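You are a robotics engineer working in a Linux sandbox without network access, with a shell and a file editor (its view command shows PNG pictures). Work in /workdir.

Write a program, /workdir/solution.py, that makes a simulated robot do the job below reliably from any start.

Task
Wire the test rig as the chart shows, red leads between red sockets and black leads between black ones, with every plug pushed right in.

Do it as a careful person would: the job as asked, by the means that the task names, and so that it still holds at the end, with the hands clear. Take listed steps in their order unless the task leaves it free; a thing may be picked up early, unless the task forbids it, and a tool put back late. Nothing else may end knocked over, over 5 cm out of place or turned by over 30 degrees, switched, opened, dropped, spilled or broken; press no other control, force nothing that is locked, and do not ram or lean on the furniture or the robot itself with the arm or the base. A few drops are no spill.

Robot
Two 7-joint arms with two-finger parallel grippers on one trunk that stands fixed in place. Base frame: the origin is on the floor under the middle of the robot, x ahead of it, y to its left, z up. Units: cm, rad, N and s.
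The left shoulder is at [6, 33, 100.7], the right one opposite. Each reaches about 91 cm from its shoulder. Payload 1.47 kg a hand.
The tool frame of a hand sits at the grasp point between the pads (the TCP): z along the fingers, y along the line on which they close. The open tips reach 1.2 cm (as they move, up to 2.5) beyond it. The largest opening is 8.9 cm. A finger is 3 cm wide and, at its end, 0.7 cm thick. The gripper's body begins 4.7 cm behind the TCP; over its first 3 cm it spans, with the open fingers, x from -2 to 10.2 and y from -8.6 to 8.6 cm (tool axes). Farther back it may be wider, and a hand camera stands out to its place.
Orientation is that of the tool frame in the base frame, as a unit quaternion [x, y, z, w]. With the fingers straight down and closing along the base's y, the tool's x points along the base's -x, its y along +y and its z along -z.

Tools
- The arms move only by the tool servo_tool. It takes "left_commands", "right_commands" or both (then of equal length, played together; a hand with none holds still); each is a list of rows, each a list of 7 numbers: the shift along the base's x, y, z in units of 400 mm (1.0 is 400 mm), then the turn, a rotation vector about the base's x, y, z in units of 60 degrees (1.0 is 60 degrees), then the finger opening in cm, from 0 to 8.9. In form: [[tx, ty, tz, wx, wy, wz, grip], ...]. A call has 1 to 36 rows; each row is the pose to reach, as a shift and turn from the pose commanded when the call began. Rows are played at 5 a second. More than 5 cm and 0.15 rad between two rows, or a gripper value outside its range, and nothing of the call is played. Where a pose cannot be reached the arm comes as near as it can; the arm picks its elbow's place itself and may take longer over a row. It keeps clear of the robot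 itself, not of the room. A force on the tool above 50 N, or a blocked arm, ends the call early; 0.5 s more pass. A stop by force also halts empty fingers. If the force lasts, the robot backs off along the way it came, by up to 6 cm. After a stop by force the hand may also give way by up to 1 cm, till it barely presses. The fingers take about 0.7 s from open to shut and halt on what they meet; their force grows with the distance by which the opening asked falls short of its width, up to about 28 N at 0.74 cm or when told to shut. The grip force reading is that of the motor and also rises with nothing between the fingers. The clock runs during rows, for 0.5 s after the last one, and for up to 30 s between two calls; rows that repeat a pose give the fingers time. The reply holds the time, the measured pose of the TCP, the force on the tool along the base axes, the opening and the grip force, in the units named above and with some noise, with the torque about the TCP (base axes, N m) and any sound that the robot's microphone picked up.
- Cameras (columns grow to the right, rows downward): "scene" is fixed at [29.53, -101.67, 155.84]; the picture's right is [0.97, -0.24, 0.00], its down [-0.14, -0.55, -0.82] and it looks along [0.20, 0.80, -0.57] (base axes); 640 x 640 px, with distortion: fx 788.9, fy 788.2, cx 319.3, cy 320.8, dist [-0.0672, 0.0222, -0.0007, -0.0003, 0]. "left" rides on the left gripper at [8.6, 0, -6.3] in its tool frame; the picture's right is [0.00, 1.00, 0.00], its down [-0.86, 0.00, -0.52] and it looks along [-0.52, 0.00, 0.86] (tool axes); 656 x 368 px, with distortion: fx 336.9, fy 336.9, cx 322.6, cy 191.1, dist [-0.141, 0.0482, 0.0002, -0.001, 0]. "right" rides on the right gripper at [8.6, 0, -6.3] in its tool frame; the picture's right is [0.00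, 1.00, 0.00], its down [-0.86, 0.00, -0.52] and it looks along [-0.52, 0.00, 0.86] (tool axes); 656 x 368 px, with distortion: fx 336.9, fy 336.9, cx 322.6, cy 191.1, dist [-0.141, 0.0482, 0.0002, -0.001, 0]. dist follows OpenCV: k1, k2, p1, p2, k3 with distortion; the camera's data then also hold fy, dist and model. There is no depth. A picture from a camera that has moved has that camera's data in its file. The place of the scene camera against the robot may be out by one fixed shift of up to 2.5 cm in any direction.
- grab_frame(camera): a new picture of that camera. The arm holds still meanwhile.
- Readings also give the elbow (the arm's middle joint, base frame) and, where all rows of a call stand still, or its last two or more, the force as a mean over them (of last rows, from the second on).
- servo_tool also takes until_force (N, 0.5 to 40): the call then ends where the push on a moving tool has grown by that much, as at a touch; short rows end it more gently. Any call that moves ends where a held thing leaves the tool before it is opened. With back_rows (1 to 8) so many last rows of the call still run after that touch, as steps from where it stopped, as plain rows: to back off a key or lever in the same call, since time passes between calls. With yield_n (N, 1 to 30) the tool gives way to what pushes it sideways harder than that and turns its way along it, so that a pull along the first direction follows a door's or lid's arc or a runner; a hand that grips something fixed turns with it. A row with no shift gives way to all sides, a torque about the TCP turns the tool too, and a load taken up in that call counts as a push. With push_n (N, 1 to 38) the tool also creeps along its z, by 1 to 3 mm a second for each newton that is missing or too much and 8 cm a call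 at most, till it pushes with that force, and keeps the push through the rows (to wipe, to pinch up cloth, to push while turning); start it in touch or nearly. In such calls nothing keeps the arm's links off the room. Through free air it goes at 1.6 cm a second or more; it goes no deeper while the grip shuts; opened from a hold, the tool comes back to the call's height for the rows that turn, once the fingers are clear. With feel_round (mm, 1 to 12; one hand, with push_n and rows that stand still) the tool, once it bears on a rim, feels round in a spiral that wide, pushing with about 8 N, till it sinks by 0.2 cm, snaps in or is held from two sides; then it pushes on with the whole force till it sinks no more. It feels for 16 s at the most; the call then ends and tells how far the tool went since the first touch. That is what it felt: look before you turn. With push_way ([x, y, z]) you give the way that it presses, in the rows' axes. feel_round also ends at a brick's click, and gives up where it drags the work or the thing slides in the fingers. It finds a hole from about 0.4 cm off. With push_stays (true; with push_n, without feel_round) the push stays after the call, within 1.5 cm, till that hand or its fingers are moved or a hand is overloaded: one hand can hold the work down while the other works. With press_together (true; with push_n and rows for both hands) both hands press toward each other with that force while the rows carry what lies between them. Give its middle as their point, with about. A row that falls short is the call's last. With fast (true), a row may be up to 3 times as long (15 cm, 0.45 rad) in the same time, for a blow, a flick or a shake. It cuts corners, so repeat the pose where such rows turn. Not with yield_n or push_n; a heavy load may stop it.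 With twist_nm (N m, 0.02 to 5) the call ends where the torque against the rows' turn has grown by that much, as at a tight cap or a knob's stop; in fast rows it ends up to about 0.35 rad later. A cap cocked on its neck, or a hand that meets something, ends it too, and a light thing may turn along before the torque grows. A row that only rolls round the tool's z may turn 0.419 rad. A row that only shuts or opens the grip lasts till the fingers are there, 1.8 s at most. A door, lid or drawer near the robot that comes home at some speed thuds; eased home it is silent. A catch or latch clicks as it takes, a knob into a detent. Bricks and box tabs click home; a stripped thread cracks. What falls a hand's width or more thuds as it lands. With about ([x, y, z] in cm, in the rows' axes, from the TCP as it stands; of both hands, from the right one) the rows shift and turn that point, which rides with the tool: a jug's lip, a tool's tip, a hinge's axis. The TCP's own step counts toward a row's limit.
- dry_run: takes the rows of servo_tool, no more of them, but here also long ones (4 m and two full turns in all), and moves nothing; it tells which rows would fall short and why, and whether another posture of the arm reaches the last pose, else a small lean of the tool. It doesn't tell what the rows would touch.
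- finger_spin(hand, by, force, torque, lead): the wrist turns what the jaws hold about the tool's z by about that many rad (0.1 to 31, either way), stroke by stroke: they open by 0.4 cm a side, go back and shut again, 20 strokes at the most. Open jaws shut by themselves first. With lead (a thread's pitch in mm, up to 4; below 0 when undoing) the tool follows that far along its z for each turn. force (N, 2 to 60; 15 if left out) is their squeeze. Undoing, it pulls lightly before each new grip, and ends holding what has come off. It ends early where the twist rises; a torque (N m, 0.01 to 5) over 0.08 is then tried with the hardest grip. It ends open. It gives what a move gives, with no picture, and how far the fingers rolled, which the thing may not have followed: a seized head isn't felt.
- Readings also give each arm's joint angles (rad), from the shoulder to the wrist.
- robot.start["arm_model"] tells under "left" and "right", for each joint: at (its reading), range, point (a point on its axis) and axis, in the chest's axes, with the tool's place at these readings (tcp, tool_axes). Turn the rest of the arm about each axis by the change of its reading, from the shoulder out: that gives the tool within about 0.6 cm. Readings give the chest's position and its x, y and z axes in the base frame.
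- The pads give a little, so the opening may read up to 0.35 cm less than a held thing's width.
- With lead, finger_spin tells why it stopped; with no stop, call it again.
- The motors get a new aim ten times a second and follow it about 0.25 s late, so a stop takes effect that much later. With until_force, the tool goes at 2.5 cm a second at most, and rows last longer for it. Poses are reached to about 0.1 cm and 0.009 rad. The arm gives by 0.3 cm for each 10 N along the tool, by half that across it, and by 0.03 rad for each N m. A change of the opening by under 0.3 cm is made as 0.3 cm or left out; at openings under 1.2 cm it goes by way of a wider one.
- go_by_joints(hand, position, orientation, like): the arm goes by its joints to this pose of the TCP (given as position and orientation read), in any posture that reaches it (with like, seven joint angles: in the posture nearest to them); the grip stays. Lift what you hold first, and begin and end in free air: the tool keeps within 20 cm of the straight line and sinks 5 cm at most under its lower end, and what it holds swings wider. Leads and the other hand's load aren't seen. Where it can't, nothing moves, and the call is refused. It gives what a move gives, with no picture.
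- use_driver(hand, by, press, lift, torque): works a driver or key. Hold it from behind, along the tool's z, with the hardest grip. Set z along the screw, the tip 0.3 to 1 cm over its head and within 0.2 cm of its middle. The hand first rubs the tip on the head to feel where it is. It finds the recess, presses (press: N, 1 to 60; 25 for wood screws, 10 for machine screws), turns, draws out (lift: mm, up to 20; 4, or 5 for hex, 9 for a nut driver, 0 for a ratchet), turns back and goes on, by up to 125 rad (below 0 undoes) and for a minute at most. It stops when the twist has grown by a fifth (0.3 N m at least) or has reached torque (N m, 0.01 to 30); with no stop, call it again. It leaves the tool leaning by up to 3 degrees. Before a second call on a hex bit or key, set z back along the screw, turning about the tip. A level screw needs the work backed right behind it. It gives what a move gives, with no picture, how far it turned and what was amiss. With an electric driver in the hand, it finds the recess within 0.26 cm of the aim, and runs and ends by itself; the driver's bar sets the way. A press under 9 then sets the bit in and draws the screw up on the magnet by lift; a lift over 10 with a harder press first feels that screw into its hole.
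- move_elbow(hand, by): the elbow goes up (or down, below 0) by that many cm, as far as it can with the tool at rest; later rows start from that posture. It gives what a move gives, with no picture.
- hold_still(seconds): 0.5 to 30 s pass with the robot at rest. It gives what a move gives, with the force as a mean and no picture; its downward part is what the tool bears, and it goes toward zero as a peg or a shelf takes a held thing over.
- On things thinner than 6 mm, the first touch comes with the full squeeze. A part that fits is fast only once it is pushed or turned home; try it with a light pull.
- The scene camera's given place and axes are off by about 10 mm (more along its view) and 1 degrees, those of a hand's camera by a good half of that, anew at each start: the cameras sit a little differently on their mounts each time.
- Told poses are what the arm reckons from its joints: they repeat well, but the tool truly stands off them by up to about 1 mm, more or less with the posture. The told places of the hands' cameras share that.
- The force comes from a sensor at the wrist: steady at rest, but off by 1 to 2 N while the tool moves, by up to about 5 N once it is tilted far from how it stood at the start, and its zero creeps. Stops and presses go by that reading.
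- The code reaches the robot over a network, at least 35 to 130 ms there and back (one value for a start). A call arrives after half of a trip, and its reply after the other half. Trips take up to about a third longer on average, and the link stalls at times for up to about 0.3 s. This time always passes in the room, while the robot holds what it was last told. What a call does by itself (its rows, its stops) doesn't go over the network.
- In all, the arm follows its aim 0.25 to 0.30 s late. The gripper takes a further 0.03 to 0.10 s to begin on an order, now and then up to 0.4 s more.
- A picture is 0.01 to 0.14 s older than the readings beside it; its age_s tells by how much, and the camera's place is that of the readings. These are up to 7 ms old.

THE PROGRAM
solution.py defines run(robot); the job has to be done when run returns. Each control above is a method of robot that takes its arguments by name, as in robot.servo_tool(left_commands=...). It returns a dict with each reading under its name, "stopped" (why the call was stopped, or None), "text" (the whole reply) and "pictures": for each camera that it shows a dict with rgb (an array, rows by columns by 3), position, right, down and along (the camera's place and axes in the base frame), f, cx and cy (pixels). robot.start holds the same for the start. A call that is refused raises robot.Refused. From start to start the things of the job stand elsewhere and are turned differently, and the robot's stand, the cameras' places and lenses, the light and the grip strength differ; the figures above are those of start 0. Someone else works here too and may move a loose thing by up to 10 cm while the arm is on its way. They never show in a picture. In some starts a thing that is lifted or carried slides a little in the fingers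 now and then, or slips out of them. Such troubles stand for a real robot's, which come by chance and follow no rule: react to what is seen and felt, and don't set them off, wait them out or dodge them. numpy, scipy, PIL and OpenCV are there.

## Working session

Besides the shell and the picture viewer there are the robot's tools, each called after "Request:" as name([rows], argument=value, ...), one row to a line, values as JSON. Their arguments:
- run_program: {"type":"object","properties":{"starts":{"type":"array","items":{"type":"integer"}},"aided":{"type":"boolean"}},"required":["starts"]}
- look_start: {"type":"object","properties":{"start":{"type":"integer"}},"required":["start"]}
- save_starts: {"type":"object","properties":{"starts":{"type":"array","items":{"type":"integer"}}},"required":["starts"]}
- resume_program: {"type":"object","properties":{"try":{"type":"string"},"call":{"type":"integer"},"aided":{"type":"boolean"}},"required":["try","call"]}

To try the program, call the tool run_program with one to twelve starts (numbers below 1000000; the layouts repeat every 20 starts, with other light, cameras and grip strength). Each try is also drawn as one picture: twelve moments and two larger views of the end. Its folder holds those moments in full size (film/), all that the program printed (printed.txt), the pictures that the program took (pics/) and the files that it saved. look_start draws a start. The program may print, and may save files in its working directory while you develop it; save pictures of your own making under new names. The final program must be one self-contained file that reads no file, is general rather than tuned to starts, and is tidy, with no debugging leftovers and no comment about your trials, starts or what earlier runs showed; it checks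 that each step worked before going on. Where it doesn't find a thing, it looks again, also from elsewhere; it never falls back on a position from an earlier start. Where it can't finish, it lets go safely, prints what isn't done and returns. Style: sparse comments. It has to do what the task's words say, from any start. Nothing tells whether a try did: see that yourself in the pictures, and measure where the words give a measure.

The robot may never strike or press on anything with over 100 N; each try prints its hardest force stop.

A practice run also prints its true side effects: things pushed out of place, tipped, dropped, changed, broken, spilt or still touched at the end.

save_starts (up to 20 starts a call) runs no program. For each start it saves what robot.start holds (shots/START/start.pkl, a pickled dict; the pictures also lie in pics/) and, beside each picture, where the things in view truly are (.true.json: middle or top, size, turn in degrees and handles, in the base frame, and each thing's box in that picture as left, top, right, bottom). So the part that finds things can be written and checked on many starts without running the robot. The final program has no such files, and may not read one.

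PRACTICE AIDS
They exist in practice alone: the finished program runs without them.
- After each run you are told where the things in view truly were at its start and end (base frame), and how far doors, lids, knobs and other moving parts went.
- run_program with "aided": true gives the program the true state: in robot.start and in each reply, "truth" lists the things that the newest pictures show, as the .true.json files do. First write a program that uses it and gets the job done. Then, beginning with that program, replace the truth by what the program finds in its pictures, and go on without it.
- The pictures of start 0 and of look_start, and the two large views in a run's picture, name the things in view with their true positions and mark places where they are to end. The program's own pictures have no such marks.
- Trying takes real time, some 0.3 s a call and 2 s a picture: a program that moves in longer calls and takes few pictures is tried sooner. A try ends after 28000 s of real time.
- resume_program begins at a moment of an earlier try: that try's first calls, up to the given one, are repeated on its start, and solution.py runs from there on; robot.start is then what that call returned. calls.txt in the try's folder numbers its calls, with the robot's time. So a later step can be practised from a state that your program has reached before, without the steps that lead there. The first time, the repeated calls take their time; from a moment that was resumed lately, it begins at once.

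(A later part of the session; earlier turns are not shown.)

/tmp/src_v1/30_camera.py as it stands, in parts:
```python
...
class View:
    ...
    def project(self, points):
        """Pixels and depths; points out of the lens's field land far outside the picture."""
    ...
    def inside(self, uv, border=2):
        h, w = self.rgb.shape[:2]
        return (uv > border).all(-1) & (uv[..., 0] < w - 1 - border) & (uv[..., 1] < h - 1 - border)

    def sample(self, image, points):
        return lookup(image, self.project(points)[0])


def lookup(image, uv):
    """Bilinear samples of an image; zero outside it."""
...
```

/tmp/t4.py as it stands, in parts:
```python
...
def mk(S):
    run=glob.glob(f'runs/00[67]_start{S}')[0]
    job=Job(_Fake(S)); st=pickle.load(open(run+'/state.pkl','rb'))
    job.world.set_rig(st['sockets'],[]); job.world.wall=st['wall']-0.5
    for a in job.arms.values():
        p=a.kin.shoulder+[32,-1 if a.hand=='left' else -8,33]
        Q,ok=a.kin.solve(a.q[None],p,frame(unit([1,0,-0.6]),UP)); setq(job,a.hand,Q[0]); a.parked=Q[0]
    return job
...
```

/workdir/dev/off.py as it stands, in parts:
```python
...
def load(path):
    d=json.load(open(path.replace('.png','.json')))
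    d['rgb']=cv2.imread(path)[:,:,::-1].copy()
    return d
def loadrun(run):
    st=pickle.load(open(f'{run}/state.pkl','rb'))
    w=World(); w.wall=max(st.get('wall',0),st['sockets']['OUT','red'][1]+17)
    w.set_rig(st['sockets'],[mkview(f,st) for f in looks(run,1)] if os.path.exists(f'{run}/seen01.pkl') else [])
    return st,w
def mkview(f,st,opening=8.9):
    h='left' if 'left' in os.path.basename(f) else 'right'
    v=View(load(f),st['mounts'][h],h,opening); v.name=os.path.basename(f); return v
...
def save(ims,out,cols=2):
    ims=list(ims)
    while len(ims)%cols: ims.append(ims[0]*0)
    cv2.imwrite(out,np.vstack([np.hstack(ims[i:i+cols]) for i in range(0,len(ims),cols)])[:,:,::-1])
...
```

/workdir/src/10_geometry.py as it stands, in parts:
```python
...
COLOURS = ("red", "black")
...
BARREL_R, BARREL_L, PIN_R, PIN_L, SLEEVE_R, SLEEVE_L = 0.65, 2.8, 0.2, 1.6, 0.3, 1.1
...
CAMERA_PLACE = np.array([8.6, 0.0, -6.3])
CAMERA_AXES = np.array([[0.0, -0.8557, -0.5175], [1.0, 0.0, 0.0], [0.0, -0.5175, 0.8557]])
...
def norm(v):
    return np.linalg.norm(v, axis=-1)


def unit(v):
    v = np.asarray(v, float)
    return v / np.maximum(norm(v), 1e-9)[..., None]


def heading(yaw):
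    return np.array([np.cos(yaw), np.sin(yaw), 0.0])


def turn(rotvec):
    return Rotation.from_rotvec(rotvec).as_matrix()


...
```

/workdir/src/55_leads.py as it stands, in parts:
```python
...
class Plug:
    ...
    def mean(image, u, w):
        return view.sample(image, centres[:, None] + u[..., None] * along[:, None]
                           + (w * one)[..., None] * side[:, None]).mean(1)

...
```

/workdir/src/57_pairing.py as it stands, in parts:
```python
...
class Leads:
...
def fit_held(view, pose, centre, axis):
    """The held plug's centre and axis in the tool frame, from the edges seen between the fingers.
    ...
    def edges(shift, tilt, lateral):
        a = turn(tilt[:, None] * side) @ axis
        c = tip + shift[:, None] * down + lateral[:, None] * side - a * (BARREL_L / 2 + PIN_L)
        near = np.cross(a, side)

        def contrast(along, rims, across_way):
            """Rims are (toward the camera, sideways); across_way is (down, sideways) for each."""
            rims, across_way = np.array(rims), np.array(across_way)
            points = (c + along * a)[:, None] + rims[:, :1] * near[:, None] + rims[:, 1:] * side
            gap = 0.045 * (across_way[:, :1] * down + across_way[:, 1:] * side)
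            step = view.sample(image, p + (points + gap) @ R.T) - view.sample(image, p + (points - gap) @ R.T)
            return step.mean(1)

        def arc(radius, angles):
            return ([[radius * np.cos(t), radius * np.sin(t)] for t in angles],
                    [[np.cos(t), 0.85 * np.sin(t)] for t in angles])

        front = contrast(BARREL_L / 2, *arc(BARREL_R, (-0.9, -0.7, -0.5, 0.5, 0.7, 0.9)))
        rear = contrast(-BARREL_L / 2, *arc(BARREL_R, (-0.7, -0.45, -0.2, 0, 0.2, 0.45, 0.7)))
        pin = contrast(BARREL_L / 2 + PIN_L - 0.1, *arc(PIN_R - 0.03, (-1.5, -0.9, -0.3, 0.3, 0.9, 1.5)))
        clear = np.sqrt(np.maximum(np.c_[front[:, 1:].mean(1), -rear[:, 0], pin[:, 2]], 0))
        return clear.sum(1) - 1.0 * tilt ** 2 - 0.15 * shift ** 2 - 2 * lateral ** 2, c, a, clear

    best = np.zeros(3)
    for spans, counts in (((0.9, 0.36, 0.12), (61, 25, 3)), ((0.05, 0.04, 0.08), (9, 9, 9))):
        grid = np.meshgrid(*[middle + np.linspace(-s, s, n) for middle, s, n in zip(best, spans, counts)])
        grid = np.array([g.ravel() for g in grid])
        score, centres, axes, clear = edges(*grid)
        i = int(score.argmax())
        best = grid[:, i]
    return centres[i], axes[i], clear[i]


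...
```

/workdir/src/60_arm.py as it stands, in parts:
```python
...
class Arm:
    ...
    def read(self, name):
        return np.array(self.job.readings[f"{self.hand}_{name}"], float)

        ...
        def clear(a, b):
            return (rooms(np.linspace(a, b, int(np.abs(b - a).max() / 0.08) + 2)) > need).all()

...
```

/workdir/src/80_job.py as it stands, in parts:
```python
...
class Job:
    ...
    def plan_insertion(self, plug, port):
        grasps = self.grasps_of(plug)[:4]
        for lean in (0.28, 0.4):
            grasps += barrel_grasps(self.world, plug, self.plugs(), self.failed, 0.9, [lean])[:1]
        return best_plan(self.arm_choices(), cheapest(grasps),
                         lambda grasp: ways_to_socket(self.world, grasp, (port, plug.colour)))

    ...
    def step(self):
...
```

```bash
cd /workdir && sed -i '1s#.*#exec(open("/tmp/t4.py").read().split("def one")[0])#' /tmp/t6.py /tmp/t5.py; python3 /tmp/t6.py
```

```text
== 10 ('OUT', 'red') [45.45 29.63 80.38] wall 48.75944158269922 unit yaw -0.05
0.18 l off  0.3 room 0.7 margin 0.19 links 6.0 [ 1.88  0.52 -1.13  2.92 -2.19  1.   -2.86] elbow [  5.  16. 125.] wrist [22. 21. 94.]
0.18 l off  0.9 room 0.7 margin 0.24 links 6.3 [-1.34 -0.67  2.14  2.58 -1.19  0.91  2.81] elbow [  6.  12. 122.] wrist [27. 12. 94.]
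0.18 l off  1.2 room 0.0 margin 0.58 links 4.4 [-1.36 -0.88  2.12  2.38 -0.67  0.96  2.48] elbow [  5.   8. 117.] wrist [31.  8. 93.]
0.18 r off  0.6 room 0.7 margin 0.54 links 6.3 [ 0.77  0.86  0.48  1.77 -2.5   1.11  2.51] elbow [ 22. -14. 116.] wrist [26. 12. 93.]
0.18 r off  0.9 room 0.7 margin 0.33 links 2.1 [ 0.35  1.73  1.33  1.67 -0.08 -1.18 -1.41] elbow [ 31. -18.  95.] wrist [22. 14. 86.]
0.18 r off  1.2 room 0.0 margin 0.23 links 4.4 [0.28 0.97 0.76 1.77 2.82 0.66 2.72] elbow [ 30. -22. 114.] wrist [38.  5. 94.]
0.28 l off  0.6 room 0.9 margin 0.25 links 1.7 [ 0.76  0.79  0.07  2.65  1.3  -1.41  0.28] elbow [ 23.  16. 118.] wrist [21. 17. 83.]
0.28 l off  0.9 room 0.9 margin 0.35 links 5.8 [-1.21 -0.68  1.96  2.63 -1.13  0.75  2.7 ] elbow [  3.  13. 122.] wrist [27. 14. 96.]
0.28 l off  1.2 room 0.7 margin 0.56 links 5.5 [-1.41 -0.73  2.12  2.41 -0.75  0.96  2.49] elbow [  7.  11. 121.] wrist [31.  9. 96.]
0.28 r off  0.6 room 0.9 margin 0.55 links 7.4 [ 0.54  0.93  0.75  1.78 -2.51  1.1   2.31] elbow [ 26. -17. 115.] wrist [28. 12. 95.]
0.28 r off  0.9 room 0.9 margin 0.51 links 3.8 [ 0.4   1.5   1.17  1.7   0.16 -1.15 -1.24] elbow [ 31. -17. 101.] wrist [23. 14. 87.]
0.28 r off  1.2 room 0.7 margin 0.52 links 4.6 [ 0.14  1.54  1.24  1.86  0.01 -0.81 -1.38] elbow [ 34. -24. 100.] wrist [28.  9. 88.]
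0.4 l off  0.3 room 1.1 margin 0.31 links 3.2 [ 2.16  0.79 -1.5   2.84 -2.51  0.44 -2.6 ] elbow [ -1.  13. 121.] wrist [25. 20. 99.]
0.4 l off  0.6 room 1.1 margin 0.44 links 5.1 [ 1.13  0.66 -0.24  2.72  1.36 -1.06  0.27] elbow [ 16.  14. 121.] wrist [21. 17. 86.]
0.4 l off  0.9 room 1.1 margin 0.83 links 4.9 [ 1.59  0.94 -0.73  2.3   2.22 -0.7  -0.4 ] elbow [  9.   7. 115.] wrist [29.  7. 86.]
0.4 l off  1.2 room 1.1 margin 0.70 links 5.8 [ 1.85  0.75 -1.18  2.46 -0.61  0.82  2.34] elbow [  5.  11. 121.] wrist [31. 11. 98.]
0.4 l off  1.5 room 1.1 margin 0.50 links 2.6 [-1.95 -0.54  2.55  2.17 -0.72  1.29  2.54] elbow [ 16.  17. 124.] wrist [39.  8. 99.]
0.4 r off  0.6 room 1.1 margin 0.67 links 7.7 [ 0.49  0.92  0.8   1.76 -2.38  1.    2.18] elbow [ 27. -18. 115.] wrist [29. 12. 97.]
0.4 r off  0.9 room 1.1 margin 0.90 links 5.6 [ 1.26  0.92 -0.18  1.84  0.3  -0.76  0.03] elbow [ 15.  -8. 114.] wrist [27.  8. 86.]
0.4 r off  1.2 room 1.1 margin 0.81 links 6.5 [ 0.24  1.25  1.04  1.87  0.16 -0.73 -1.14] elbow [ 33. -22. 107.] wrist [28.  8. 90.]
0.4 r off  1.5 room 1.1 margin 0.65 links 2.6 [ 0.01  1.41  1.3   1.82  0.44 -0.33 -1.8 ] elbow [ 35. -28. 104.] wrist [35.  6. 94.]
== 9 ('OUT', 'black') [47.61 28.07 80.34] wall 48.68507237407285 unit yaw -0.17
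0.18 l off -0.3 room 0.3 margin 0.21 links 1.8 [-1.35 -1.61  2.31  2.95 -2.6   1.66 -1.68] elbow [ 3.  4. 96.] wrist [21. 33. 88.]
0.18 l off  0.3 room 0.7 margin 0.30 links 3.5 [ 1.95  0.8  -1.16  2.86 -2.37  0.87 -2.58] elbow [  2.  10. 120.] wrist [23. 21. 93.]
0.18 r off  0.6 room 0.7 margin 0.60 links 6.2 [ 0.75  0.9   0.52  1.74 -2.41  1.19  2.45] elbow [ 23. -14. 115.] wrist [27. 13. 93.]
0.28 l off -0.3 room 0.3 margin 0.22 links 4.2 [ 1.15  0.28 -1.3   2.94  2.47  1.35 -2.84] elbow [ 15.  26. 128.] wrist [25. 37. 97.]
0.28 l off  0.3 room 0.9 margin 0.25 links 2.2 [ 1.33  1.08 -0.67  2.91  0.62 -1.34  0.94] elbow [ 16.   7. 111.] wrist [20. 31. 85.]
0.28 l off  0.6 room 0.9 margin 0.21 links 2.6 [ 2.62 -0.3  -2.05  2.83 -2.12  1.43  2.85] elbow [ 18.  34. 128.] wrist [25. 20. 97.]
0.28 r off  0.6 room 0.9 margin 0.63 links 7.1 [ 0.79  0.83  0.44  1.72 -2.28  1.04  2.42] elbow [ 22. -14. 117.] wrist [28. 13. 95.]
0.4 l off -0.3 room 0.3 margin 0.25 links 4.9 [-1.49 -0.19  1.37  2.91  2.42  1.07 -2.79] elbow [ 11.  28. 130.] wrist [27. 36. 99.]
0.4 l off  0.3 room 1.1 margin 0.25 links 7.8 [ 2.06  0.5  -1.55  2.85 -2.64  0.67 -2.8 ] elbow [  4.  18. 126.] wrist [26. 23. 99.]
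0.4 l off  0.6 room 1.1 margin 0.43 links 5.0 [ 0.85  0.64 -0.07  2.73  1.13 -1.22  0.24] elbow [ 21.  17. 121.] wrist [21. 18. 86.]
0.4 l off  0.9 room 0.3 margin 0.79 links 5.1 [ 1.55  0.89 -0.66  2.37  1.94 -0.7  -0.18] elbow [ 10.   8. 116.] wrist [28.  8. 86.]
0.4 r off  0.3 room 1.1 margin 0.85 links 1.8 [ 0.83  0.96  0.56  1.49 -1.92  1.24  2.21] elbow [ 22. -12. 114.] wrist [25. 19. 97.]
0.4 r off  0.6 room 1.1 margin 0.74 links 7.4 [ 0.78  0.8   0.43  1.7  -2.15  0.9   2.32] elbow [ 22. -14. 118.] wrist [29. 13. 97.]
0.4 r off  0.9 room 0.3 margin 0.94 links 5.6 [ 1.34  0.95 -0.27  1.81  0.48 -0.72  0.02] elbow [ 13.  -7. 114.] wrist [27.  9. 86.]
```

```bash
cd /workdir && cat > /tmp/t7.py <<'E'
exec(open("/tmp/t4.py").read().split("def one")[0])
def one(S):
    job=mk(S); w=job.world; out=f'== {S} row {w.row:.0f}\n'
    K=lambda *ps:{(p,c) for p in ps for c in COLOURS}
    done=K('LOW','HIGH','WOOFER','TWEETER'); R,B='red','black'
    for key,filled in [(('OUT',R),done|{('IN',R)}),(('OUT',B),done|{('OUT',R)}|K('IN')),(('OUT',R),done|{('OUT',B)}|K('IN'))]:
      for y in (8,16,24):
        w.filled=filled
        line=f'{key[0][:4]:4s} {key[1][0]} {len(filled):2d} y{y:2d} '
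        for yaw in (1.57,0,-1.57):
            plug=Plug(key[1],np.array([w.row-12,y,w.bench+0.65]),heading(yaw))
            job.leads[key[1]].loose=[plug]
            p=job.plan_insertion(plug,key[0])
            line+='|      None     ' if p is None else f'| {p.arm.hand[0]} {p.cost:4.1f} lean {abs(p.grasp.axis[2]):.2f}'
        job.leads[key[1]].loose=[]
        out+=line+'\n'
    return out
from multiprocessing import Pool
cv2.setNumThreads(1)
for s in Pool(2).imap(one,[int(a) for a in sys.argv[1:]]): print(s,end='',flush=True)
E
export OMP_NUM_THREADS=1 OPENBLAS_NUM_THREADS=1; time python3 /tmp/t7.py 10 9 8 5
```

```text
== 10 row 46
OUT  r  9 y 8 | l  4.4 lean 0.18| r  6.9 lean 0.18| l  4.1 lean 0.18
OUT  r  9 y16 | l  5.1 lean 0.18| r  6.8 lean 0.28| r  5.8 lean 0.18
OUT  r  9 y24 | l  5.8 lean 0.39| r  7.0 lean 0.18| l  6.3 lean 0.39
OUT  b 11 y 8 | l  4.8 lean 0.18| r  6.1 lean 0.28| r  3.9 lean 0.09
OUT  b 11 y16 | r  5.0 lean 0.18| r  6.0 lean 0.28| r  4.6 lean 0.28
OUT  b 11 y24 | r  5.2 lean 0.18|      None     | l  6.6 lean 0.28
OUT  r 11 y 8 | r  7.1 lean 0.18| r  7.6 lean 0.28| r  6.2 lean 0.09
OUT  r 11 y16 | r  7.3 lean 0.18| r  7.6 lean 0.28| r  6.5 lean 0.18
OUT  r 11 y24 | r  7.6 lean 0.18|      None     |      None     
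== 9 row 43
OUT  r  9 y 8 | l  5.5 lean 0.39| r  6.5 lean 0.28| r  4.5 lean 0.18
OUT  r  9 y16 | r  6.3 lean 0.18| r  6.4 lean 0.28| r  4.5 lean 0.18
OUT  r  9 y24 | r  6.6 lean 0.18|      None     |      None     
OUT  b 11 y 8 | r  4.9 lean 0.18| r  5.9 lean 0.18| r  4.0 lean 0.18
OUT  b 11 y16 | r  5.5 lean 0.18| r  5.8 lean 0.18| r  5.2 lean 0.18
OUT  b 11 y24 | r  5.4 lean 0.18|      None     | r  6.3 lean 0.09
OUT  r 11 y 8 | r  9.4 lean 0.39| r  9.6 lean 0.39| l  6.5 lean 0.09
OUT  r 11 y16 | r  9.4 lean 0.39| r 10.1 lean 0.39| r  8.8 lean 0.39
OUT  r 11 y24 | r  9.4 lean 0.39|      None     |      None     
== 8 row 51
OUT  r  9 y 8 | l  4.2 lean 0.28| r  7.1 lean 0.18| l  3.7 lean 0.28
OUT  r  9 y16 | l  4.3 lean 0.28| r  7.2 lean 0.18| l  3.3 lean 0.28
OUT  r  9 y24 | l  4.4 lean 0.28| l  4.3 lean 0.18| l  3.3 lean 0.09
OUT  b 11 y 8 | l  5.1 lean 0.39| r  6.1 lean 0.18| r  5.3 lean 0.18
OUT  b 11 y16 | l  5.1 lean 0.39| r  6.2 lean 0.18| l  3.8 lean 0.18
OUT  b 11 y24 | l  5.1 lean 0.28| l  5.8 lean 0.09| l  4.2 lean 0.39
OUT  r 11 y 8 | r  7.6 lean 0.18| r  7.7 lean 0.18| r  7.1 lean 0.18
OUT  r 11 y16 | r  7.7 lean 0.18| r  7.8 lean 0.18| l  4.2 lean 0.02
OUT  r 11 y24 | r  9.4 lean 0.28|      None     | l  3.3 lean 0.09
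== 5 row 50
OUT  r  9 y 8 | l  3.5 lean 0.18| r  6.1 lean 0.18| l  2.9 lean 0.18
OUT  r  9 y16 | l  3.5 lean 0.18| r  6.1 lean 0.18| l  2.9 lean 0.18
OUT  r  9 y24 | l  4.5 lean 0.28| r  7.6 lean 0.39| l  2.9 lean 0.18
OUT  b 11 y 8 | r  4.9 lean 0.18| r  6.0 lean 0.28| r  4.1 lean 0.18
OUT  b 11 y16 | r  5.3 lean 0.18| r  6.1 lean 0.28| r  5.2 lean 0.28
OUT  b 11 y24 | r  5.5 lean 0.18|      None     | l  7.3 lean 0.39
OUT  r 11 y 8 | r  6.1 lean 0.18| r  6.2 lean 0.18| r  5.5 lean 0.18
OUT  r 11 y16 | r  6.2 lean 0.18| r  6.2 lean 0.18| l  4.4 lean 0.09
OUT  r 11 y24 | r  6.7 lean 0.18|      None     | l  5.4 lean 0.39
real	3m55.562s
user	7m22.106s
sys	0m2.921s
```

```bash
cd /workdir && cat dev/t_held.py; for r in 013_start0 013_start2 013_start5 013_start7; do echo $r; awk '/ look /{pic=$NF} /^PLAN/{print substr($0,1,14), $0 ~ / left / ? "L":"R", substr($0,index($0,"axis"),60)} /^HELD/{print "   ",pic, substr($0,6)} /^PUSHED|^FIRST/{print "      ",$0}' runs/$r/log.txt | grep -v FIRST | head -44; done | cut -c1-150
```

```text
exec(open('/workdir/dev/off.py').read())
st,w=loadrun('runs/005_start2')
ims=[]
for f,key in (('087_right',('TWEETER','black')),('089_right',('TWEETER','black')),('124_right',('HIGH','red')),('127_right',('HIGH','red')),('163_left',('TWEETER','red')),('165_left',('TWEETER','red'))):
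    v=mkview(f'runs/005_start2/pics/{f}.png',st,1.3)
    R=v.told_R@CAMERA_AXES.T; p=v.told_p-R@CAMERA_PLACE
    lean=np.radians(12); a=np.array([-np.cos(lean),0,np.sin(lean)]); inw=np.array([np.sin(lean),0,np.cos(lean)])
    along=1.4-0.25-2.52*np.sin(lean)-1.5*np.cos(lean)
    c=-along*a-(0.58-2.52*np.cos(lean)-1.5*np.sin(lean))*inw
    t=time.time()
    c2,a2,cl=fit_held(v,(p,R),c,a)
    h,sc=find_hole(v,st['sockets'][key])
    print(f,c2+3*a2-c-3*a,'tilt %.1f'%np.degrees(np.arcsin(a2[2])),cl,h-st['sockets'][key],'%.2f'%sc,time.time()-t)
    im=(255*(v.rgb[225:368,280:360]/255.)**0.6).astype(np.uint8); im=cv2.resize(im,None,fx=3,fy=3,interpolation=cv2.INTER_CUBIC)
    n=np.cross(a2,[0,1,0])
    pts=[p+R@(c2+s*a2+r*(np.cos(t)*n+np.sin(t)*np.array([0,1,0]))) for s,r in ((1.4,.65),(-1.4,.65),(2.9,.17)) for t in np.linspace(-1,1,5)]+[h]
    for q in v.project(np.array(pts))[0]: cv2.circle(im,tuple(((q-[280,225]+0.5)*3-0.5).round().astype(int)),1,(0,255,0),-1)
    ims.append(im)
save(ims,'v/a.png',6)
013_start0
PLAN TWEETER r R axis [-0.98 -0.    0.18] centre [-0.52 -0.    2.31] open 3.0
    047_right.png [-0.03 -0.02 -0.02] [-0.99 -0.    0.17] 0.01 [0.92 0.76 0.61] [ 0.05 -0.05  0.  ] 1.12
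       PUSHED 1.95 True
PLAN HIGH r[ 4 R axis [-0.98 -0.    0.18] centre [-0.52 -0.    2.31] open 3.0
    086_right.png [ 0.14 -0.04  0.17] [-0.98 -0.    0.19] 0.01 [1.09 0.82 0.72] [0.1 0.  0. ] 1.13
    088_right.png [-0.04  0.04 -0.05] [-0.98 -0.    0.19] 0.0 [1.05 0.82 0.65] [ 0.05 -0.02  0.  ] 1.05
       PUSHED 1.79 True
PLAN HIGH b[ 5 R axis [-0.98  0.    0.18] centre [-0.5  -0.    2.43] open 3.0
    158_right.png [-0.03  0.02 -0.04] [-0.98  0.    0.18] 0.0 [0.96 0.8  0.54] [0.1 0.  0. ] 1.13
       PUSHED 1.77 True
PLAN TWEETER b R axis [-1.    0.    0.02] centre [-0.51 -0.    2.11] open 3.0
    223_right.png [ 0.09 -0.02  0.03] [-1.    0.    0.06] 0.04 [1.06 0.88 0.72] [0.2  0.05 0.  ] 0.39
       PUSHED 1.41 True
PLAN IN r[50.0 L axis [-0.98  0.    0.18] centre [-0.52  0.    2.31] open 3.0
    262_left.png [-0.   -0.04 -0.02] [-0.98  0.    0.19] 0.01 [1.04 0.85 0.67] [0.05 0.   0.  ] 1.09
       PUSHED 1.83 True
PLAN OUT r[50. L axis [-0.98  0.    0.18] centre [-0.52 -0.    2.31] open 3.0
    297_left.png [-0.83  0.2  -1.64] [-0.86  0.    0.51] 0.36 [0.5  1.74 0.5 ] [ 0.   -0.02  0.  ] 0.95
    299_left.png [0.07 0.02 0.14] [-0.77  0.    0.64] 0.15 [0.13 1.71 0.35] [0.33 0.58 0.  ] 0.3
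    301_left.png [-0.14 -0.02 -0.2 ] [-0.84  0.    0.54] 0.12 [0.3  1.57 0.18] [ 0.58 -0.18  0.  ] 0.44
    303_left.png [ 0.1  -0.2   0.21] [-0.75  0.    0.66] 0.15 [0.   1.73 0.53] [0.17 0.58 0.  ] 0.23
PLAN OUT r[65. L axis [-0.98 -0.    0.18] centre [-0.52 -0.    2.31] open 1.9
    335_left.png [0.13 0.02 0.14] [-0.98 -0.    0.2 ] 0.02 [0.93 0.69 0.66] [ 0.05 -0.02  0.  ] 0.96
       PUSHED 1.76 True
PLAN WOOFER b[ R axis [-0.98 -0.    0.18] centre [-0.5   0.    2.43] open 3.0
PLAN WOOFER r[ R axis [-0.98  0.    0.18] centre [-0.52 -0.    2.31] open 1.9
    391_right.png [0.11 0.08 0.22] [-0.99  0.    0.15] 0.03 [0.95 0.73 0.63] [ 0.03 -0.1   0.  ] 1.11
       PUSHED 1.28 False
       PUSHED 1.84 True
PLAN LOW r[60. R axis [-0.98  0.    0.18] centre [-0.52 -0.    2.31] open 3.0
    428_right.png [ 0.14 -0.02  0.15] [-0.98  0.    0.2 ] 0.02 [1.09 0.83 0.64] [0.1 0.  0. ] 1.09
    430_right.png [-0.02 -0.02 -0.  ] [-0.98  0.    0.19] 0.01 [1.02 0.82 0.63] [0.08 0.   0.  ] 1.04
       PUSHED 1.80 True
PLAN LOW b[54. R axis [-1.   -0.    0.09] centre [-0.52  0.    2.25] open 3.0
    464_right.png [0.08 0.   0.11] [-1.   -0.    0.09] 0.0 [1.12 0.83 0.79] [0.12 0.   0.  ] 1.06
       PUSHED 1.78 True
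PLAN WOOFER b[ L axis [-1.   -0.    0.09] centre [-0.52  0.    2.25] open 3.0
    498_left.png [ 0.15 -0.02  0.19] [-1.  -0.   0.1] 0.01 [1.   0.89 0.45] [ 0.08 -0.02  0.  ] 0.68
    500_left.png [-0.04 -0.02 -0.01] [-1.   -0.    0.08] 0.02 [0.78 0.88 0.68] [ 0.08 -0.07  0.  ] 1.02
       PUSHED 1.80 True
PLAN IN b[56.2 L axis [-0.98  0.    0.18] centre [-0.5   0.    2.43] open 3.0
    535_left.png [-0.74 -0.12 -1.49] [-0.89  0.    0.45] 0.29 [0.   1.6  0.58] [-0.05  0.12  0.  ] 0.58
    537_left.png [ 0.08 -0.02  0.1 ] [-0.84  0.    0.54] 0.1 [0.47 1.57 0.32] [-0.6 -0.6  0. ] 0.0
    539_left.png [0.07 0.06 0.15] [-0.76  0.    0.65] 0.14 [0.29 1.56 0.67] [0.45 0.48 0.  ] 0.43
013_start2
PLAN TWEETER r R axis [-0.98 -0.    0.18] centre [-0.52 -0.    2.31] open 3.0
    049_right.png [ 0.02 -0.04 -0.02] [-0.98 -0.    0.2 ] 0.02 [0.97 0.82 0.62] [0.   0.05 0.  ] 1.08
       PUSHED 1.91 True
PLAN HIGH r[ 4 R axis [-0.98  0.    0.18] centre [-0.52  0.    2.31] open 3.0
    087_right.png [ 0.05 -0.06  0.04] [-0.98  0.    0.19] 0.01 [1.08 0.93 0.88] [0.   0.08 0.  ] 0.99
       PUSHED 1.81 True
PLAN TWEETER b R axis [-0.96  0.    0.28] centre [-0.53  0.    2.27] open 3.0
PLAN TWEETER b R axis [-1.   -0.    0.09] centre [-0.52 -0.    2.25] open 1.9
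    150_right.png [-0.03 -0.06 -0.05] [-1.   -0.    0.09] 0.0 [1.23 0.79 0.86] [-0.53 -0.48  0.  ] 0.33
       PUSHED 1.96 True
PLAN HIGH b[ 5 R axis [-0.98 -0.    0.18] centre [-0.52  0.    2.31] open 3.0
    185_right.png [ 0.03 -0.02  0.04] [-0.98 -0.    0.18] 0.0 [1.17 0.82 0.76] [-0.03  0.08  0.  ] 1.03
       PUSHED 1.82 True
PLAN WOOFER b[ R axis [-0.98  0.    0.18] centre [-0.5   0.    2.43] open 3.0
    222_right.png [-0.03 -0.04 -0.04] [-0.98  0.    0.18] 0.0 [1.1  0.76 0.7 ] [0.   0.07 0.  ] 1.16
       PUSHED 1.91 True
PLAN LOW b[50. R axis [-1.    0.    0.09] centre [-0.52 -0.    2.25] open 3.0
    258_right.png [ 0.06 -0.02  0.09] [-1.    0.    0.09] 0.0 [1.16 0.84 0.85] [-0.3  -0.47  0.  ] 0.41
       PUSHED 1.76 True
PLAN WOOFER r[ R axis [-1.   -0.    0.09] centre [-0.51 -0.    2.37] open 2.4
    291_right.png [ 0.06 -0.12  0.09] [-1.   -0.    0.09] 0.0 [1.16 0.83 0.89] [0.08 0.1  0.  ] 1.18
       PUSHED 1.85 True
PLAN LOW r[56. R axis [-0.98 -0.    0.18] centre [-0.52 -0.    2.31] open 3.0
    326_right.png [0.04 0.   0.06] [-0.98 -0.    0.18] 0.0 [1.07 0.87 0.81] [-0.03  0.05  0.  ] 1.01
       PUSHED 1.81 True
PLAN IN r[48.9 L axis [-0.98 -0.    0.18] centre [-0.5   0.    2.43] open 3.0
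    366_left.png [-0.08  0.   -0.09] [-0.99 -0.    0.17] 0.01 [1.04 0.86 0.72] [0.03 0.1  0.  ] 0.91
       PUSHED 1.74 True
PLAN OUT r[48. L axis [-0.98 -0.    0.18] centre [-0.5   0.    2.43] open 3.0
    399_left.png [0.06 0.02 0.05] [-0.98 -0.    0.19] 0.01 [0.97 0.78 0.67] [0.03 0.05 0.  ] 0.81
       PUSHED 1.67 True
PLAN IN b[58.0 L axis [-0.98 -0.    0.18] centre [-0.5   0.    2.43] open 3.0
    435_left.png [-0.01  0.    0.01] [-0.99 -0.    0.17] 0.01 [1.01 0.79 0.78] [0.05 0.08 0.  ] 0.92
       PUSHED 1.78 True
PLAN OUT b[54. L axis [-0.96 -0.    0.28] centre [-0.47  0.    2.49] open 3.0
    469_left.png [0.1  0.04 0.09] [-0.96 -0.    0.3 ] 0.02 [0.83 0.78 0.52] [0.03 0.05 0.  ] 1.04
       PUSHED 1.74 True
013_start5
PLAN WOOFER r[ L axis [-0.98  0.    0.18] centre [-0.52  0.    2.31] open 3.0
    064_left.png [0.04 0.2  0.1 ] [-0.99  0.    0.16] 0.02 [0.99 0.86 0.79] [ 0.2  -0.15  0.  ] 1.1
       PUSHED 1.57 True
PLAN LOW r[38. L axis [-0.98 -0.    0.18] centre [-0.56  0.    2.08] open 3.0
    103_left.png [0.1  0.1  0.13] [-0.98 -0.    0.18] 0.0 [0.96 0.81 0.85] [0.2  0.03 0.  ] 1.05
       PUSHED 1.60 True
PLAN TWEETER r L axis [-1.   -0.    0.09] centre [-0.52 -0.    2.25] open 1.9
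    141_left.png [0.07 0.16 0.12] [-1.   -0.    0.08] 0.01 [1.03 0.85 0.79] [ 0.2  -0.25  0.  ] 1.2
       PUSHED 1.58 True
PLAN HIGH r[ 3 R axis [-0.98 -0.    0.18] centre [-0.52 -0.    2.31] open 3.0
    177_right.png [0.09 0.06 0.12] [-0.98 -0.    0.18] 0.0 [0.91 0.85 0.75] [ 0.12 -0.12  0.  ] 1.16
       PUSHED 1.80 True
PLAN WOOFER b[ L axis [-0.98  0.    0.18] centre [-0.52  0.    2.31] open 3.0
    215_left.png [-0.06  0.14 -0.06] [-0.99  0.    0.17] 0.01 [0.95 0.75 0.77] [ 0.2 -0.2  0. ] 1.15
       PUSHED 1.58 True
PLAN LOW b[32. R axis [-0.98  0.    0.18] centre [-0.52  0.    2.31] open 3.0
    252_right.png [0.12 0.02 0.13] [-0.98  0.    0.19] 0.01 [0.93 0.77 0.63] [ 0.18 -0.05  0.  ] 0.98
       PUSHED 1.85 True
PLAN HIGH b[39 R axis [-0.98  0.    0.18] centre [-0.52  0.    2.31] open 2.4
    285_right.png [0.15 0.08 0.15] [-0.98  0.    0.2 ] 0.02 [1.1  0.77 0.64] [ 0.15 -0.12  0.  ] 0.98
    287_right.png [ 0.03 -0.02  0.04] [-0.98  0.    0.2 ] 0.0 [0.74 0.77 0.5 ] [ 0.17 -0.12  0.  ] 0.96
       PUSHED 1.65 True
PLAN TWEETER b L axis [-0.98  0.    0.18] centre [-0.52  0.    2.31] open 2.4
    353_left.png [0.12 0.18 0.04] [-0.97  0.    0.24] 0.06 [1.05 0.76 0.7 ] [ 0.12 -0.2   0.  ] 1.27
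    356_left.png [-0.    0.02  0.02] [-0.97  0.    0.23] 0.01 [0.97 0.7  0.72] [ 0.15 -0.23  0.  ] 1.25
       PUSHED 1.50 True
PLAN IN r[31.4 R axis [-0.96  0.    0.28] centre [-0.53 -0.    2.27] open 3.0
    424_right.png [0.13 0.04 0.1 ] [-0.95  0.    0.31] 0.03 [0.97 0.84 0.64] [ 0.2  -0.02  0.  ] 0.92
       PUSHED 2.08 True
PLAN OUT r[36. L axis [-0.98 -0.    0.18] centre [-0.56  0.    2.08] open 3.0
    460_left.png [0.13 0.12 0.2 ] [-0.99 -0.    0.17] 0.01 [0.91 0.72 0.65] [0.23 0.08 0.  ] 0.79
       PUSHED 1.56 True
PLAN IN b[37.6 L axis [-0.98  0.    0.18] centre [-0.52 -0.    2.31] open 3.0
    558_left.png [0.11 0.12 0.1 ] [-0.98  0.    0.2 ] 0.02 [0.96 0.69 0.75] [ 0.23 -0.02  0.  ] 1.03
       PUSHED 1.57 True
PLAN OUT b[40. R axis [-0.98  0.    0.18] centre [-0.5  -0.    2.43] open 2.4
PLAN OUT b[39. L axis [-0.96 -0.    0.28] centre [-0.53  0.    2.27] open 3.0
PLAN OUT b[39. R axis [-1.    0.    0.02] centre [-0.5   0.    2.34] open 1.9
PLAN OUT b[37. R axis [-1.   -0.    0.09] centre [-0.51 -0.    2.37] open 3.0
PLAN OUT b[37. L axis [-0.96  0.    0.28] centre [-0.47  0.    2.49] open 3.0
    721_left.png [0.08 0.12 0.14] [-0.97  0.    0.26] 0.02 [0.77 0.7  0.55] [ 0.23 -0.02  0.  ] 0.96
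       PUSHED 1.71 True
013_start7
PLAN TWEETER r L axis [-0.98  0.    0.18] centre [-0.52  0.    2.31] open 2.4
    050_left.png [ 0.04 -0.02  0.03] [-0.98  0.    0.19] 0.01 [1.09 0.73 0.81] [-0.05  0.1   0.  ] 1.25
       PUSHED 1.96 True
PLAN HIGH r[ 2 R axis [-0.98 -0.    0.18] centre [-0.52  0.    2.31] open 3.0
    092_right.png [0.08 0.   0.13] [-0.99 -0.    0.17] 0.01 [1.08 0.91 0.91] [0.02 0.   0.  ] 1.11
       PUSHED 1.73 True
PLAN WOOFER b[ L axis [-0.98  0.    0.18] centre [-0.5  -0.    2.43] open 3.0
    132_left.png [0.06 0.   0.08] [-0.98  0.    0.18] 0.0 [1.12 0.81 1.02] [-0.05  0.1   0.  ] 1.22
       PUSHED 1.83 True
PLAN LOW b[28. L axis [-1.    0.    0.02] centre [-0.51 -0.    2.23] open 3.0
    167_left.png [0.04 0.04 0.24] [-1.    0.   -0.04] 0.06 [1.27 0.84 0.79] [-0.05  0.1   0.  ] 0.51
       PUSHED 1.70 True
PLAN HIGH b[ 3 R axis [-0.98  0.    0.18] centre [-0.52 -0.    2.31] open 3.0
PLAN TWEETER b L axis [-0.98  0.    0.18] centre [-0.5  -0.    2.43] open 3.0
    247_left.png [-0.07  0.02 -0.02] [-0.99  0.    0.15] 0.03 [1.17 0.72 0.77] [-0.02  0.15  0.  ] 1.35
       PUSHED 2.00 True
PLAN HIGH b[ 3 R axis [-0.98  0.    0.18] centre [-0.52 -0.    2.31] open 3.0
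    281_right.png [0.07 0.04 0.05] [-0.98  0.    0.2 ] 0.02 [1.14 0.9  0.56] [0. 0. 0.] 1.16
       PUSHED 1.70 True
PLAN WOOFER r[ R axis [-0.98 -0.    0.18] centre [-0.52  0.    2.31] open 3.0
    315_right.png [-0.04  0.04 -0.05] [-0.98 -0.    0.18] 0.0 [1.05 0.85 0.69] [ 0.02 -0.02  0.  ] 1.08
       PUSHED 1.77 True
PLAN LOW r[37. R axis [-0.98  0.    0.18] centre [-0.5   0.    2.43] open 2.4
PLAN LOW r[32. R axis [-0.98 -0.    0.18] centre [-0.52 -0.    2.31] open 3.0
PLAN LOW r[32. R axis [-0.98  0.    0.18] centre [-0.52  0.    2.31] open 3.0
PLAN LOW r[32. R axis [-1.    0.    0.09] centre [-0.51 -0.    2.37] open 3.0
PLAN LOW r[32. R axis [-0.98 -0.    0.18] centre [-0.52 -0.    2.31] open 3.0
    510_right.png [ 0.05 -0.02  0.06] [-0.98 -0.    0.18] 0.0 [1.09 0.93 0.76] [ 0.   -0.02  0.  ] 1.1
       PUSHED 1.77 True
PLAN IN r[25.5 R axis [-0.98  0.    0.18] centre [-0.52  0.    2.31] open 3.0
PLAN IN r[25.6 R axis [-1.   -0.    0.09] centre [-0.53 -0.    2.13] open 3.0
PLAN IN r[25.6 R axis [-1.   -0.    0.09] centre [-0.51  0.    2.37] open 3.0
PLAN IN r[23.3 R axis [-0.98 -0.    0.18] centre [-0.52 -0.    2.31] open 3.0
PLAN IN r[23.3 R axis [-1.   -0.    0.09] centre [-0.53  0.    2.13] open 3.0
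PLAN IN r[23.3 R axis [-1.    0.    0.09] centre [-0.51 -0.    2.37] open 1.9
PLAN IN r[26.2 R axis [-0.98  0.    0.18] centre [-0.52  0.    2.31] open 1.9
PLAN IN r[23.3 R axis [-0.96 -0.    0.28] centre [-0.47  0.    2.49] open 1.9
PLAN IN r[29.3 R axis [-0.98  0.    0.18] centre [-0.52  0.    2.31] open 3.0
PLAN IN r[24.5 R axis [-0.98 -0.    0.18] centre [-0.52 -0.    2.31] open 3.0
PLAN IN r[34.5 R axis [-0.98 -0.    0.18] centre [-0.5   0.    2.43] open 3.0
PLAN IN b[34.3 R axis [-0.98  0.    0.18] centre [-0.5   0.    2.43] open 3.0
PLAN IN b[30.6 R axis [-1.   -0.    0.09] centre [-0.51  0.    2.37] open 3.0
PLAN IN b[30.6 R axis [-0.98 -0.    0.18] centre [-0.5  -0.    2.43] open 3.0
PLAN IN b[30.6 R axis [-1.    0.    0.09] centre [-0.52  0.    2.25] open 3.0
```

```bash
cd /workdir && cat > dev/t_held.py <<'E'
exec(open('/workdir/dev/off.py').read())
import re
def vec(s): return np.array([float(x) for x in s.split()])
def held_cases(runs):
    out=[]
    for run in runs:
        st=pickle.load(open(run+'/state.pkl','rb')); pic=None; first=False
        for l in open(run+'/log.txt'):
            if ' look ' in l: pic=l.split()[-1]
            if l.startswith('PLAN'):
                m=re.search(r'axis \[([^\]]*)\] centre \[([^\]]*)\]',l); a,c=unit(vec(m.group(1))),vec(m.group(2)); port=l.split()[1]; col='red' if l.split()[2][0]=='r' else 'black'; first=True
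            if l.startswith('HELD'):
                out.append(dict(run=run,pic=pic,a=a,c=c,key=(port,col),st=st,first=first,log=l)); first=False
    return out
def view_of(k):
    v=mkview(f"{k['run']}/pics/{k['pic']}",k['st'],1.3)
    R=v.told_R@CAMERA_AXES.T; return v,(v.told_p-R@CAMERA_PLACE,R)
def crop(v,pose,c2,a2,label='',z=2):
    p,R=pose
    im=(255*(v.rgb[175:368,280:366]/255.)**0.6).astype(np.uint8); im=cv2.resize(im,None,fx=z,fy=z,interpolation=cv2.INTER_CUBIC)
    if c2 is not None:
        n=np.cross(a2,[0,1,0])
        pts=[p+R@(c2+s*a2+r*(np.cos(t)*n+np.sin(t)*np.array([0,1,0]))) for s,r in ((1.4,.65),(-1.4,.65),(2.9,.17)) for t in np.linspace(-1,1,5)]
        for q in v.project(np.array(pts))[0]: cv2.circle(im,tuple(((q-[280,175]+0.5)*z-0.5).round().astype(int)),1,(0,255,0),-1)
    cv2.putText(im,label,(2,12),0,0.4,(255,255,0))
    return im
E
cat > /tmp/h1.py <<'E'
exec(open('/workdir/dev/t_held.py').read())
K=held_cases(['runs/013_start0'])
ims=[]
for k in K:
    if k['pic'][:3] in ('047','158','297','299','535','539','654'):
        v,pose=view_of(k); ims.append(crop(v,pose,k['c'],k['a'],k['pic'],2))
save(ims,'v/a.png',7)
E
python3 /tmp/h1.py
```

```text
(no output)
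```

View /workdir/v/a.png

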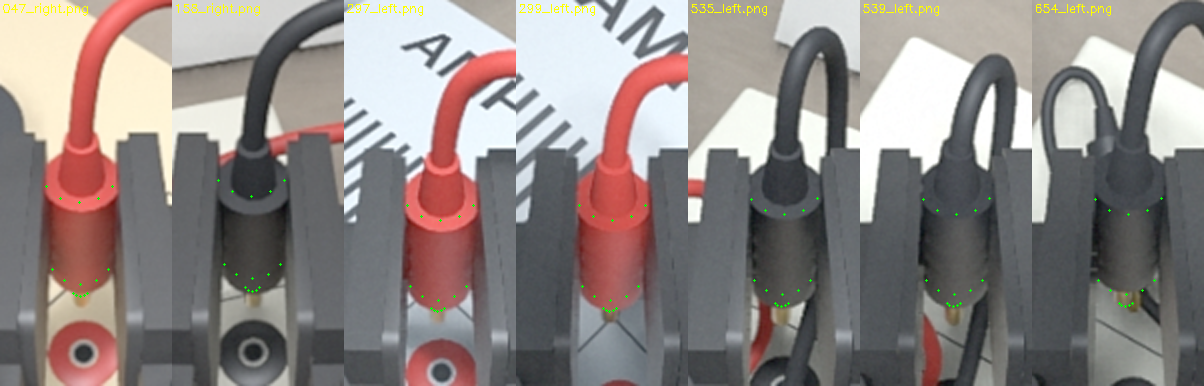

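```bash
cd /workdir && python3 - <<'E'
s=open('src/57_pairing.py').read()
a='''            step = view.sample(image, p + (points + gap) @ R.T) - view.sample(image, p + (points - gap) @ R.T)
            return step.mean(1)
'''
b='''            lower, upper = (view.project(p + (points + way * gap) @ R.T)[0] for way in (1, -1))
            return ((lookup(image, lower) - lookup(image, upper)) * view.inside(lower, 0)[..., None]).mean(1)
'''
assert a in s; s=s.replace(a,b)
a="np.sqrt(np.maximum(np.c_[front[:, 1:].mean(1), -rear[:, 0], pin[:, 2]], 0))"
b="np.sqrt(1.2 * np.tanh(np.maximum(np.c_[front[:, 1:].mean(1), -rear[:, 0], pin[:, 2]], 0) / 1.2))"
assert a in s; s=s.replace(a,b)
open('src/57_pairing.py','w').write(s)
E
cat > /tmp/h2.py <<'E'
exec(open('/workdir/dev/t_held.py').read())
K=held_cases(sorted(glob.glob('runs/01[0-3]_start*')))
ims=[];R=[]
for k in K:
    v,pose=view_of(k); c,a,cl=fit_held(v,pose,k['c'],k['a'])
    tilt=np.arcsin(a[2])-np.arcsin(k['a'][2]); d=c+3*a-k['c']-3*k['a']
    # the same from a wrong prior
    a0=turn([0,0.25,0])@k['a']; c2,a2,_=fit_held(v,pose,k['c']+[0.3,0,0.2],a0)
    R.append((tilt,norm(d),cl.sum(),np.arcsin(a2[2])-np.arcsin(a[2])))
    if abs(tilt)>0.09 or cl.sum()<1.9 or abs(R[-1][3])>0.12:
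        print(k['run'][5:],k['pic'],'%.2f'%tilt,d,cl,'%.2f'%R[-1][3]); ims.append(crop(v,pose,c,a,k['pic']))
R=np.array(R); print(len(R),np.percentile(R,[5,50,95],axis=0))
if ims: save(ims[:14],'v/a.png',7)
E
python3 /tmp/h2.py
```

```text
Traceback (most recent call last):
  File "/tmp/h2.py", line 2, in <module>
    K=held_cases(sorted(glob.glob('runs/01[0-3]_start*')))
  File "<string>", line 7, in held_cases
FileNotFoundError: [Errno 2] No such file or directory: 'runs/010_start5/state.pkl'
```

```bash
cd /workdir && sed -i 's/01\[0-3\]/013/' /tmp/h2.py && python3 /tmp/h2.py
```

```text
013_start0 158_right.png 0.00 [-0.18  0.04 -0.24] [0.88 0.77 0.53] 0.32
013_start0 262_left.png 0.01 [-0.09  0.   -0.12] [0.92 0.8  0.66] 0.61
013_start0 299_left.png -0.01 [-0.13  0.02 -0.18] [0.64 0.49 0.65] 0.53
013_start0 301_left.png -0.01 [-0.12  0.02 -0.17] [0.5  0.34 0.61] 0.47
013_start0 303_left.png -0.01 [-0.13  0.02 -0.18] [0.58 0.5  0.57] 0.51
013_start0 464_right.png 0.00 [-0.05  0.02 -0.07] [0.96 0.79 0.77] 0.13
013_start0 535_left.png -0.06 [-0.2   0.   -0.26] [0.48 0.67 0.44] 0.56
013_start0 537_left.png -0.07 [-0.2  -0.02 -0.27] [0.52 0.38 0.58] 0.44
013_start0 539_left.png -0.07 [-0.2  -0.02 -0.27] [0.62 0.29 0.64] 0.58
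013_start0 541_left.png 0.23 [-0.57 -0.06 -0.76] [0.4  0.75 0.33] 0.35
013_start0 546_left.png -0.04 [-0.21 -0.02 -0.28] [0.58 0.2  0.68] 0.67
013_start0 650_left.png -0.03 [-0.03  0.02 -0.04] [0.42 0.41 0.45] 0.20
013_start0 654_left.png -0.07 [-0.09  0.1  -0.12] [0.51 0.3  0.58] 0.19
013_start0 656_left.png 0.16 [ 0.18 -0.02  0.24] [0.69 0.32 0.42] 0.00
013_start0 658_left.png -0.03 [ 0.01 -0.04  0.01] [0.69 0.35 0.49] 0.16
013_start0 660_left.png 0.16 [ 0.18 -0.04  0.24] [0.7  0.3  0.45] 0.00
013_start2 150_right.png 0.00 [-0.11 -0.06 -0.15] [0.98 0.76 0.84] 0.22
013_start2 222_right.png 0.00 [-0.16 -0.06 -0.21] [0.96 0.73 0.68] 0.63
013_start2 366_left.png -0.01 [-0.23 -0.02 -0.29] [0.94 0.81 0.68] 0.64
013_start5 215_left.png 0.00 [-0.07  0.14 -0.1 ] [0.88 0.74 0.72] 0.48
013_start7 132_left.png 0.00 [-0.11  0.   -0.14] [0.96 0.81 0.91] 0.20
013_start7 167_left.png -0.08 [-0.24 -0.02 -0.31] [1.02 0.79 0.82] 0.42
013_start7 247_left.png -0.04 [-0.34 -0.02 -0.41] [0.97 0.69 0.77] 0.65
62 [[-0.07  0.06  1.45 -0.  ]
 [ 0.    0.18  2.33  0.04]
 [ 0.07  0.4   2.61  0.63]]
```

```bash
cd /workdir && python3 - <<'E'
s=open('src/57_pairing.py').read()
a=s.index("        clear = np.sqrt(1.2"); b=s.index("    best = np.zeros(3)")
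s=s[:a]+'''        clear = np.sqrt(1.2 * np.tanh(np.maximum(np.c_[front[:, 1:].mean(1), -rear[:, 0], pin[:, 2]], 0) / 1.2))
        # The barrel's side is smooth, so an edge across it speaks against the pose.
        rough = np.max([np.abs(contrast(along, *arc(BARREL_R, (-0.4, 0, 0.4)))).max(1)
                        for along in np.arange(-1.1, 1.15, 0.14)], 0)
        return clear.sum(1) - 1.5 * rough - 0.8 * tilt ** 2 - 0.15 * shift ** 2 - 2 * lateral ** 2, c, a, clear

'''+s[b:]
s=s.replace("(((0.9, 0.36, 0.12), (61, 25, 3)),","(((0.9, 0.45, 0.12), (61, 31, 3)),")
open('src/57_pairing.py','w').write(s)
s=open('/tmp/h2.py').read()
s=s.replace("    R.append(","    c3,a3,_=fit_held(v,pose,k['c']-[0.3,0,0.1],turn([0,-0.25,0])@k['a']); e3=np.arcsin(a3[2])-np.arcsin(a[2])\n    R.append(").replace("np.arcsin(a[2])))","np.arcsin(a[2]),e3))")
s=s.replace("or cl.sum()<1.9 or abs(R[-1][3])>0.12","or abs(R[-1][3])>0.15 or abs(e3)>0.15").replace("'%.2f'%R[-1][3]","'%.2f %.2f'%R[-1][3:]")
open('/tmp/h2.py','w').write(s)
E
time python3 /tmp/h2.py
```

```text
013_start0 158_right.png 0.02 [-0.14  0.04 -0.18] [0.9  0.77 0.47] 0.57 -0.00
013_start0 303_left.png -0.01 [-0.12  0.02 -0.17] [0.59 0.5  0.56] 0.16 0.00
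013_start0 335_left.png 0.03 [0.12 0.06 0.16] [0.86 0.7  0.62] -0.00 -0.63
013_start0 535_left.png -0.06 [-0.2   0.   -0.26] [0.48 0.67 0.44] 0.55 0.01
013_start0 537_left.png -0.07 [-0.2  -0.02 -0.27] [0.52 0.38 0.58] 0.37 0.01
013_start0 539_left.png -0.07 [-0.2  -0.02 -0.27] [0.62 0.29 0.64] 0.34 0.01
013_start0 541_left.png 0.45 [-0.2   0.02 -0.27] [0.38 0.4  0.64] -0.17 -0.25
013_start0 546_left.png -0.04 [-0.21 -0.04 -0.28] [0.63 0.17 0.65] 0.67 -0.68
013_start0 650_left.png -0.03 [-0.03  0.02 -0.04] [0.42 0.41 0.45] 0.16 0.00
013_start0 654_left.png -0.07 [-0.09  0.14 -0.12] [0.44 0.32 0.57] 0.74 -0.00
013_start0 656_left.png 0.14 [ 0.18 -0.02  0.24] [0.72 0.25 0.42] 0.00 -0.04
013_start0 658_left.png -0.03 [ 0.   -0.04  0.01] [0.68 0.35 0.5 ] 0.16 0.00
013_start0 660_left.png 0.13 [0.18 0.   0.24] [0.67 0.28 0.46] -0.01 0.04
013_start2 222_right.png 0.00 [-0.16 -0.06 -0.21] [0.96 0.73 0.68] 0.65 0.00
013_start2 366_left.png -0.01 [-0.22 -0.02 -0.28] [0.95 0.79 0.65] 0.18 0.01
013_start5 103_left.png 0.01 [0.24 0.14 0.34] [0.9  0.77 0.76] 0.00 -0.59
013_start5 177_right.png 0.02 [0.15 0.06 0.2 ] [0.85 0.81 0.63] -0.01 -0.72
013_start5 252_right.png 0.03 [0.21 0.04 0.27] [0.87 0.76 0.58] -0.01 0.16
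013_start5 356_left.png 0.08 [0.21 0.18 0.28] [0.88 0.7  0.64] -0.01 -0.50
013_start5 460_left.png 0.01 [0.23 0.14 0.32] [0.85 0.71 0.61] -0.01 -0.59
013_start5 721_left.png -0.01 [0.08 0.14 0.1 ] [0.76 0.69 0.52] 0.00 0.17
013_start7 167_left.png -0.09 [-0.26 -0.02 -0.33] [1.   0.77 0.85] 0.33 0.03
013_start7 247_left.png -0.03 [-0.33 -0.02 -0.39] [0.99 0.67 0.74] 0.22 -0.00
62 [[-0.07  0.04  1.41 -0.01 -0.59]
 [ 0.    0.18  2.3   0.03  0.  ]
 [ 0.08  0.42  2.61  0.57  0.04]]
real	0m43.285s
user	0m42.697s
sys	0m0.768s
```

```bash
cd /workdir && sed -i 's/(((0.9, 0.45, 0.12), (61, 31, 3)),/(((1.4, 0.45, 0.12), (95, 31, 3)),/' src/57_pairing.py && python3 /tmp/h2.py
```

```text
013_start0 541_left.png 0.35 [-0.65  0.1  -0.87] [0.48 0.4  0.5 ] -0.07 -1.01
013_start0 546_left.png -0.04 [-0.21 -0.04 -0.28] [0.63 0.17 0.65] -0.01 -0.68
013_start0 650_left.png -0.03 [-0.03  0.02 -0.04] [0.43 0.41 0.45] 0.19 -0.00
013_start0 654_left.png -0.07 [-0.09  0.14 -0.12] [0.44 0.32 0.57] 0.74 -0.00
013_start0 656_left.png 0.15 [ 0.19 -0.02  0.26] [0.71 0.28 0.38] -0.01 -0.17
013_start0 660_left.png 0.13 [0.18 0.   0.23] [0.67 0.28 0.46] -0.01 -0.00
62 [[-0.07  0.05  1.38 -0.02 -0.  ]
 [ 0.    0.18  2.31 -0.01  0.01]
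 [ 0.08  0.45  2.61  0.01  0.02]]
```

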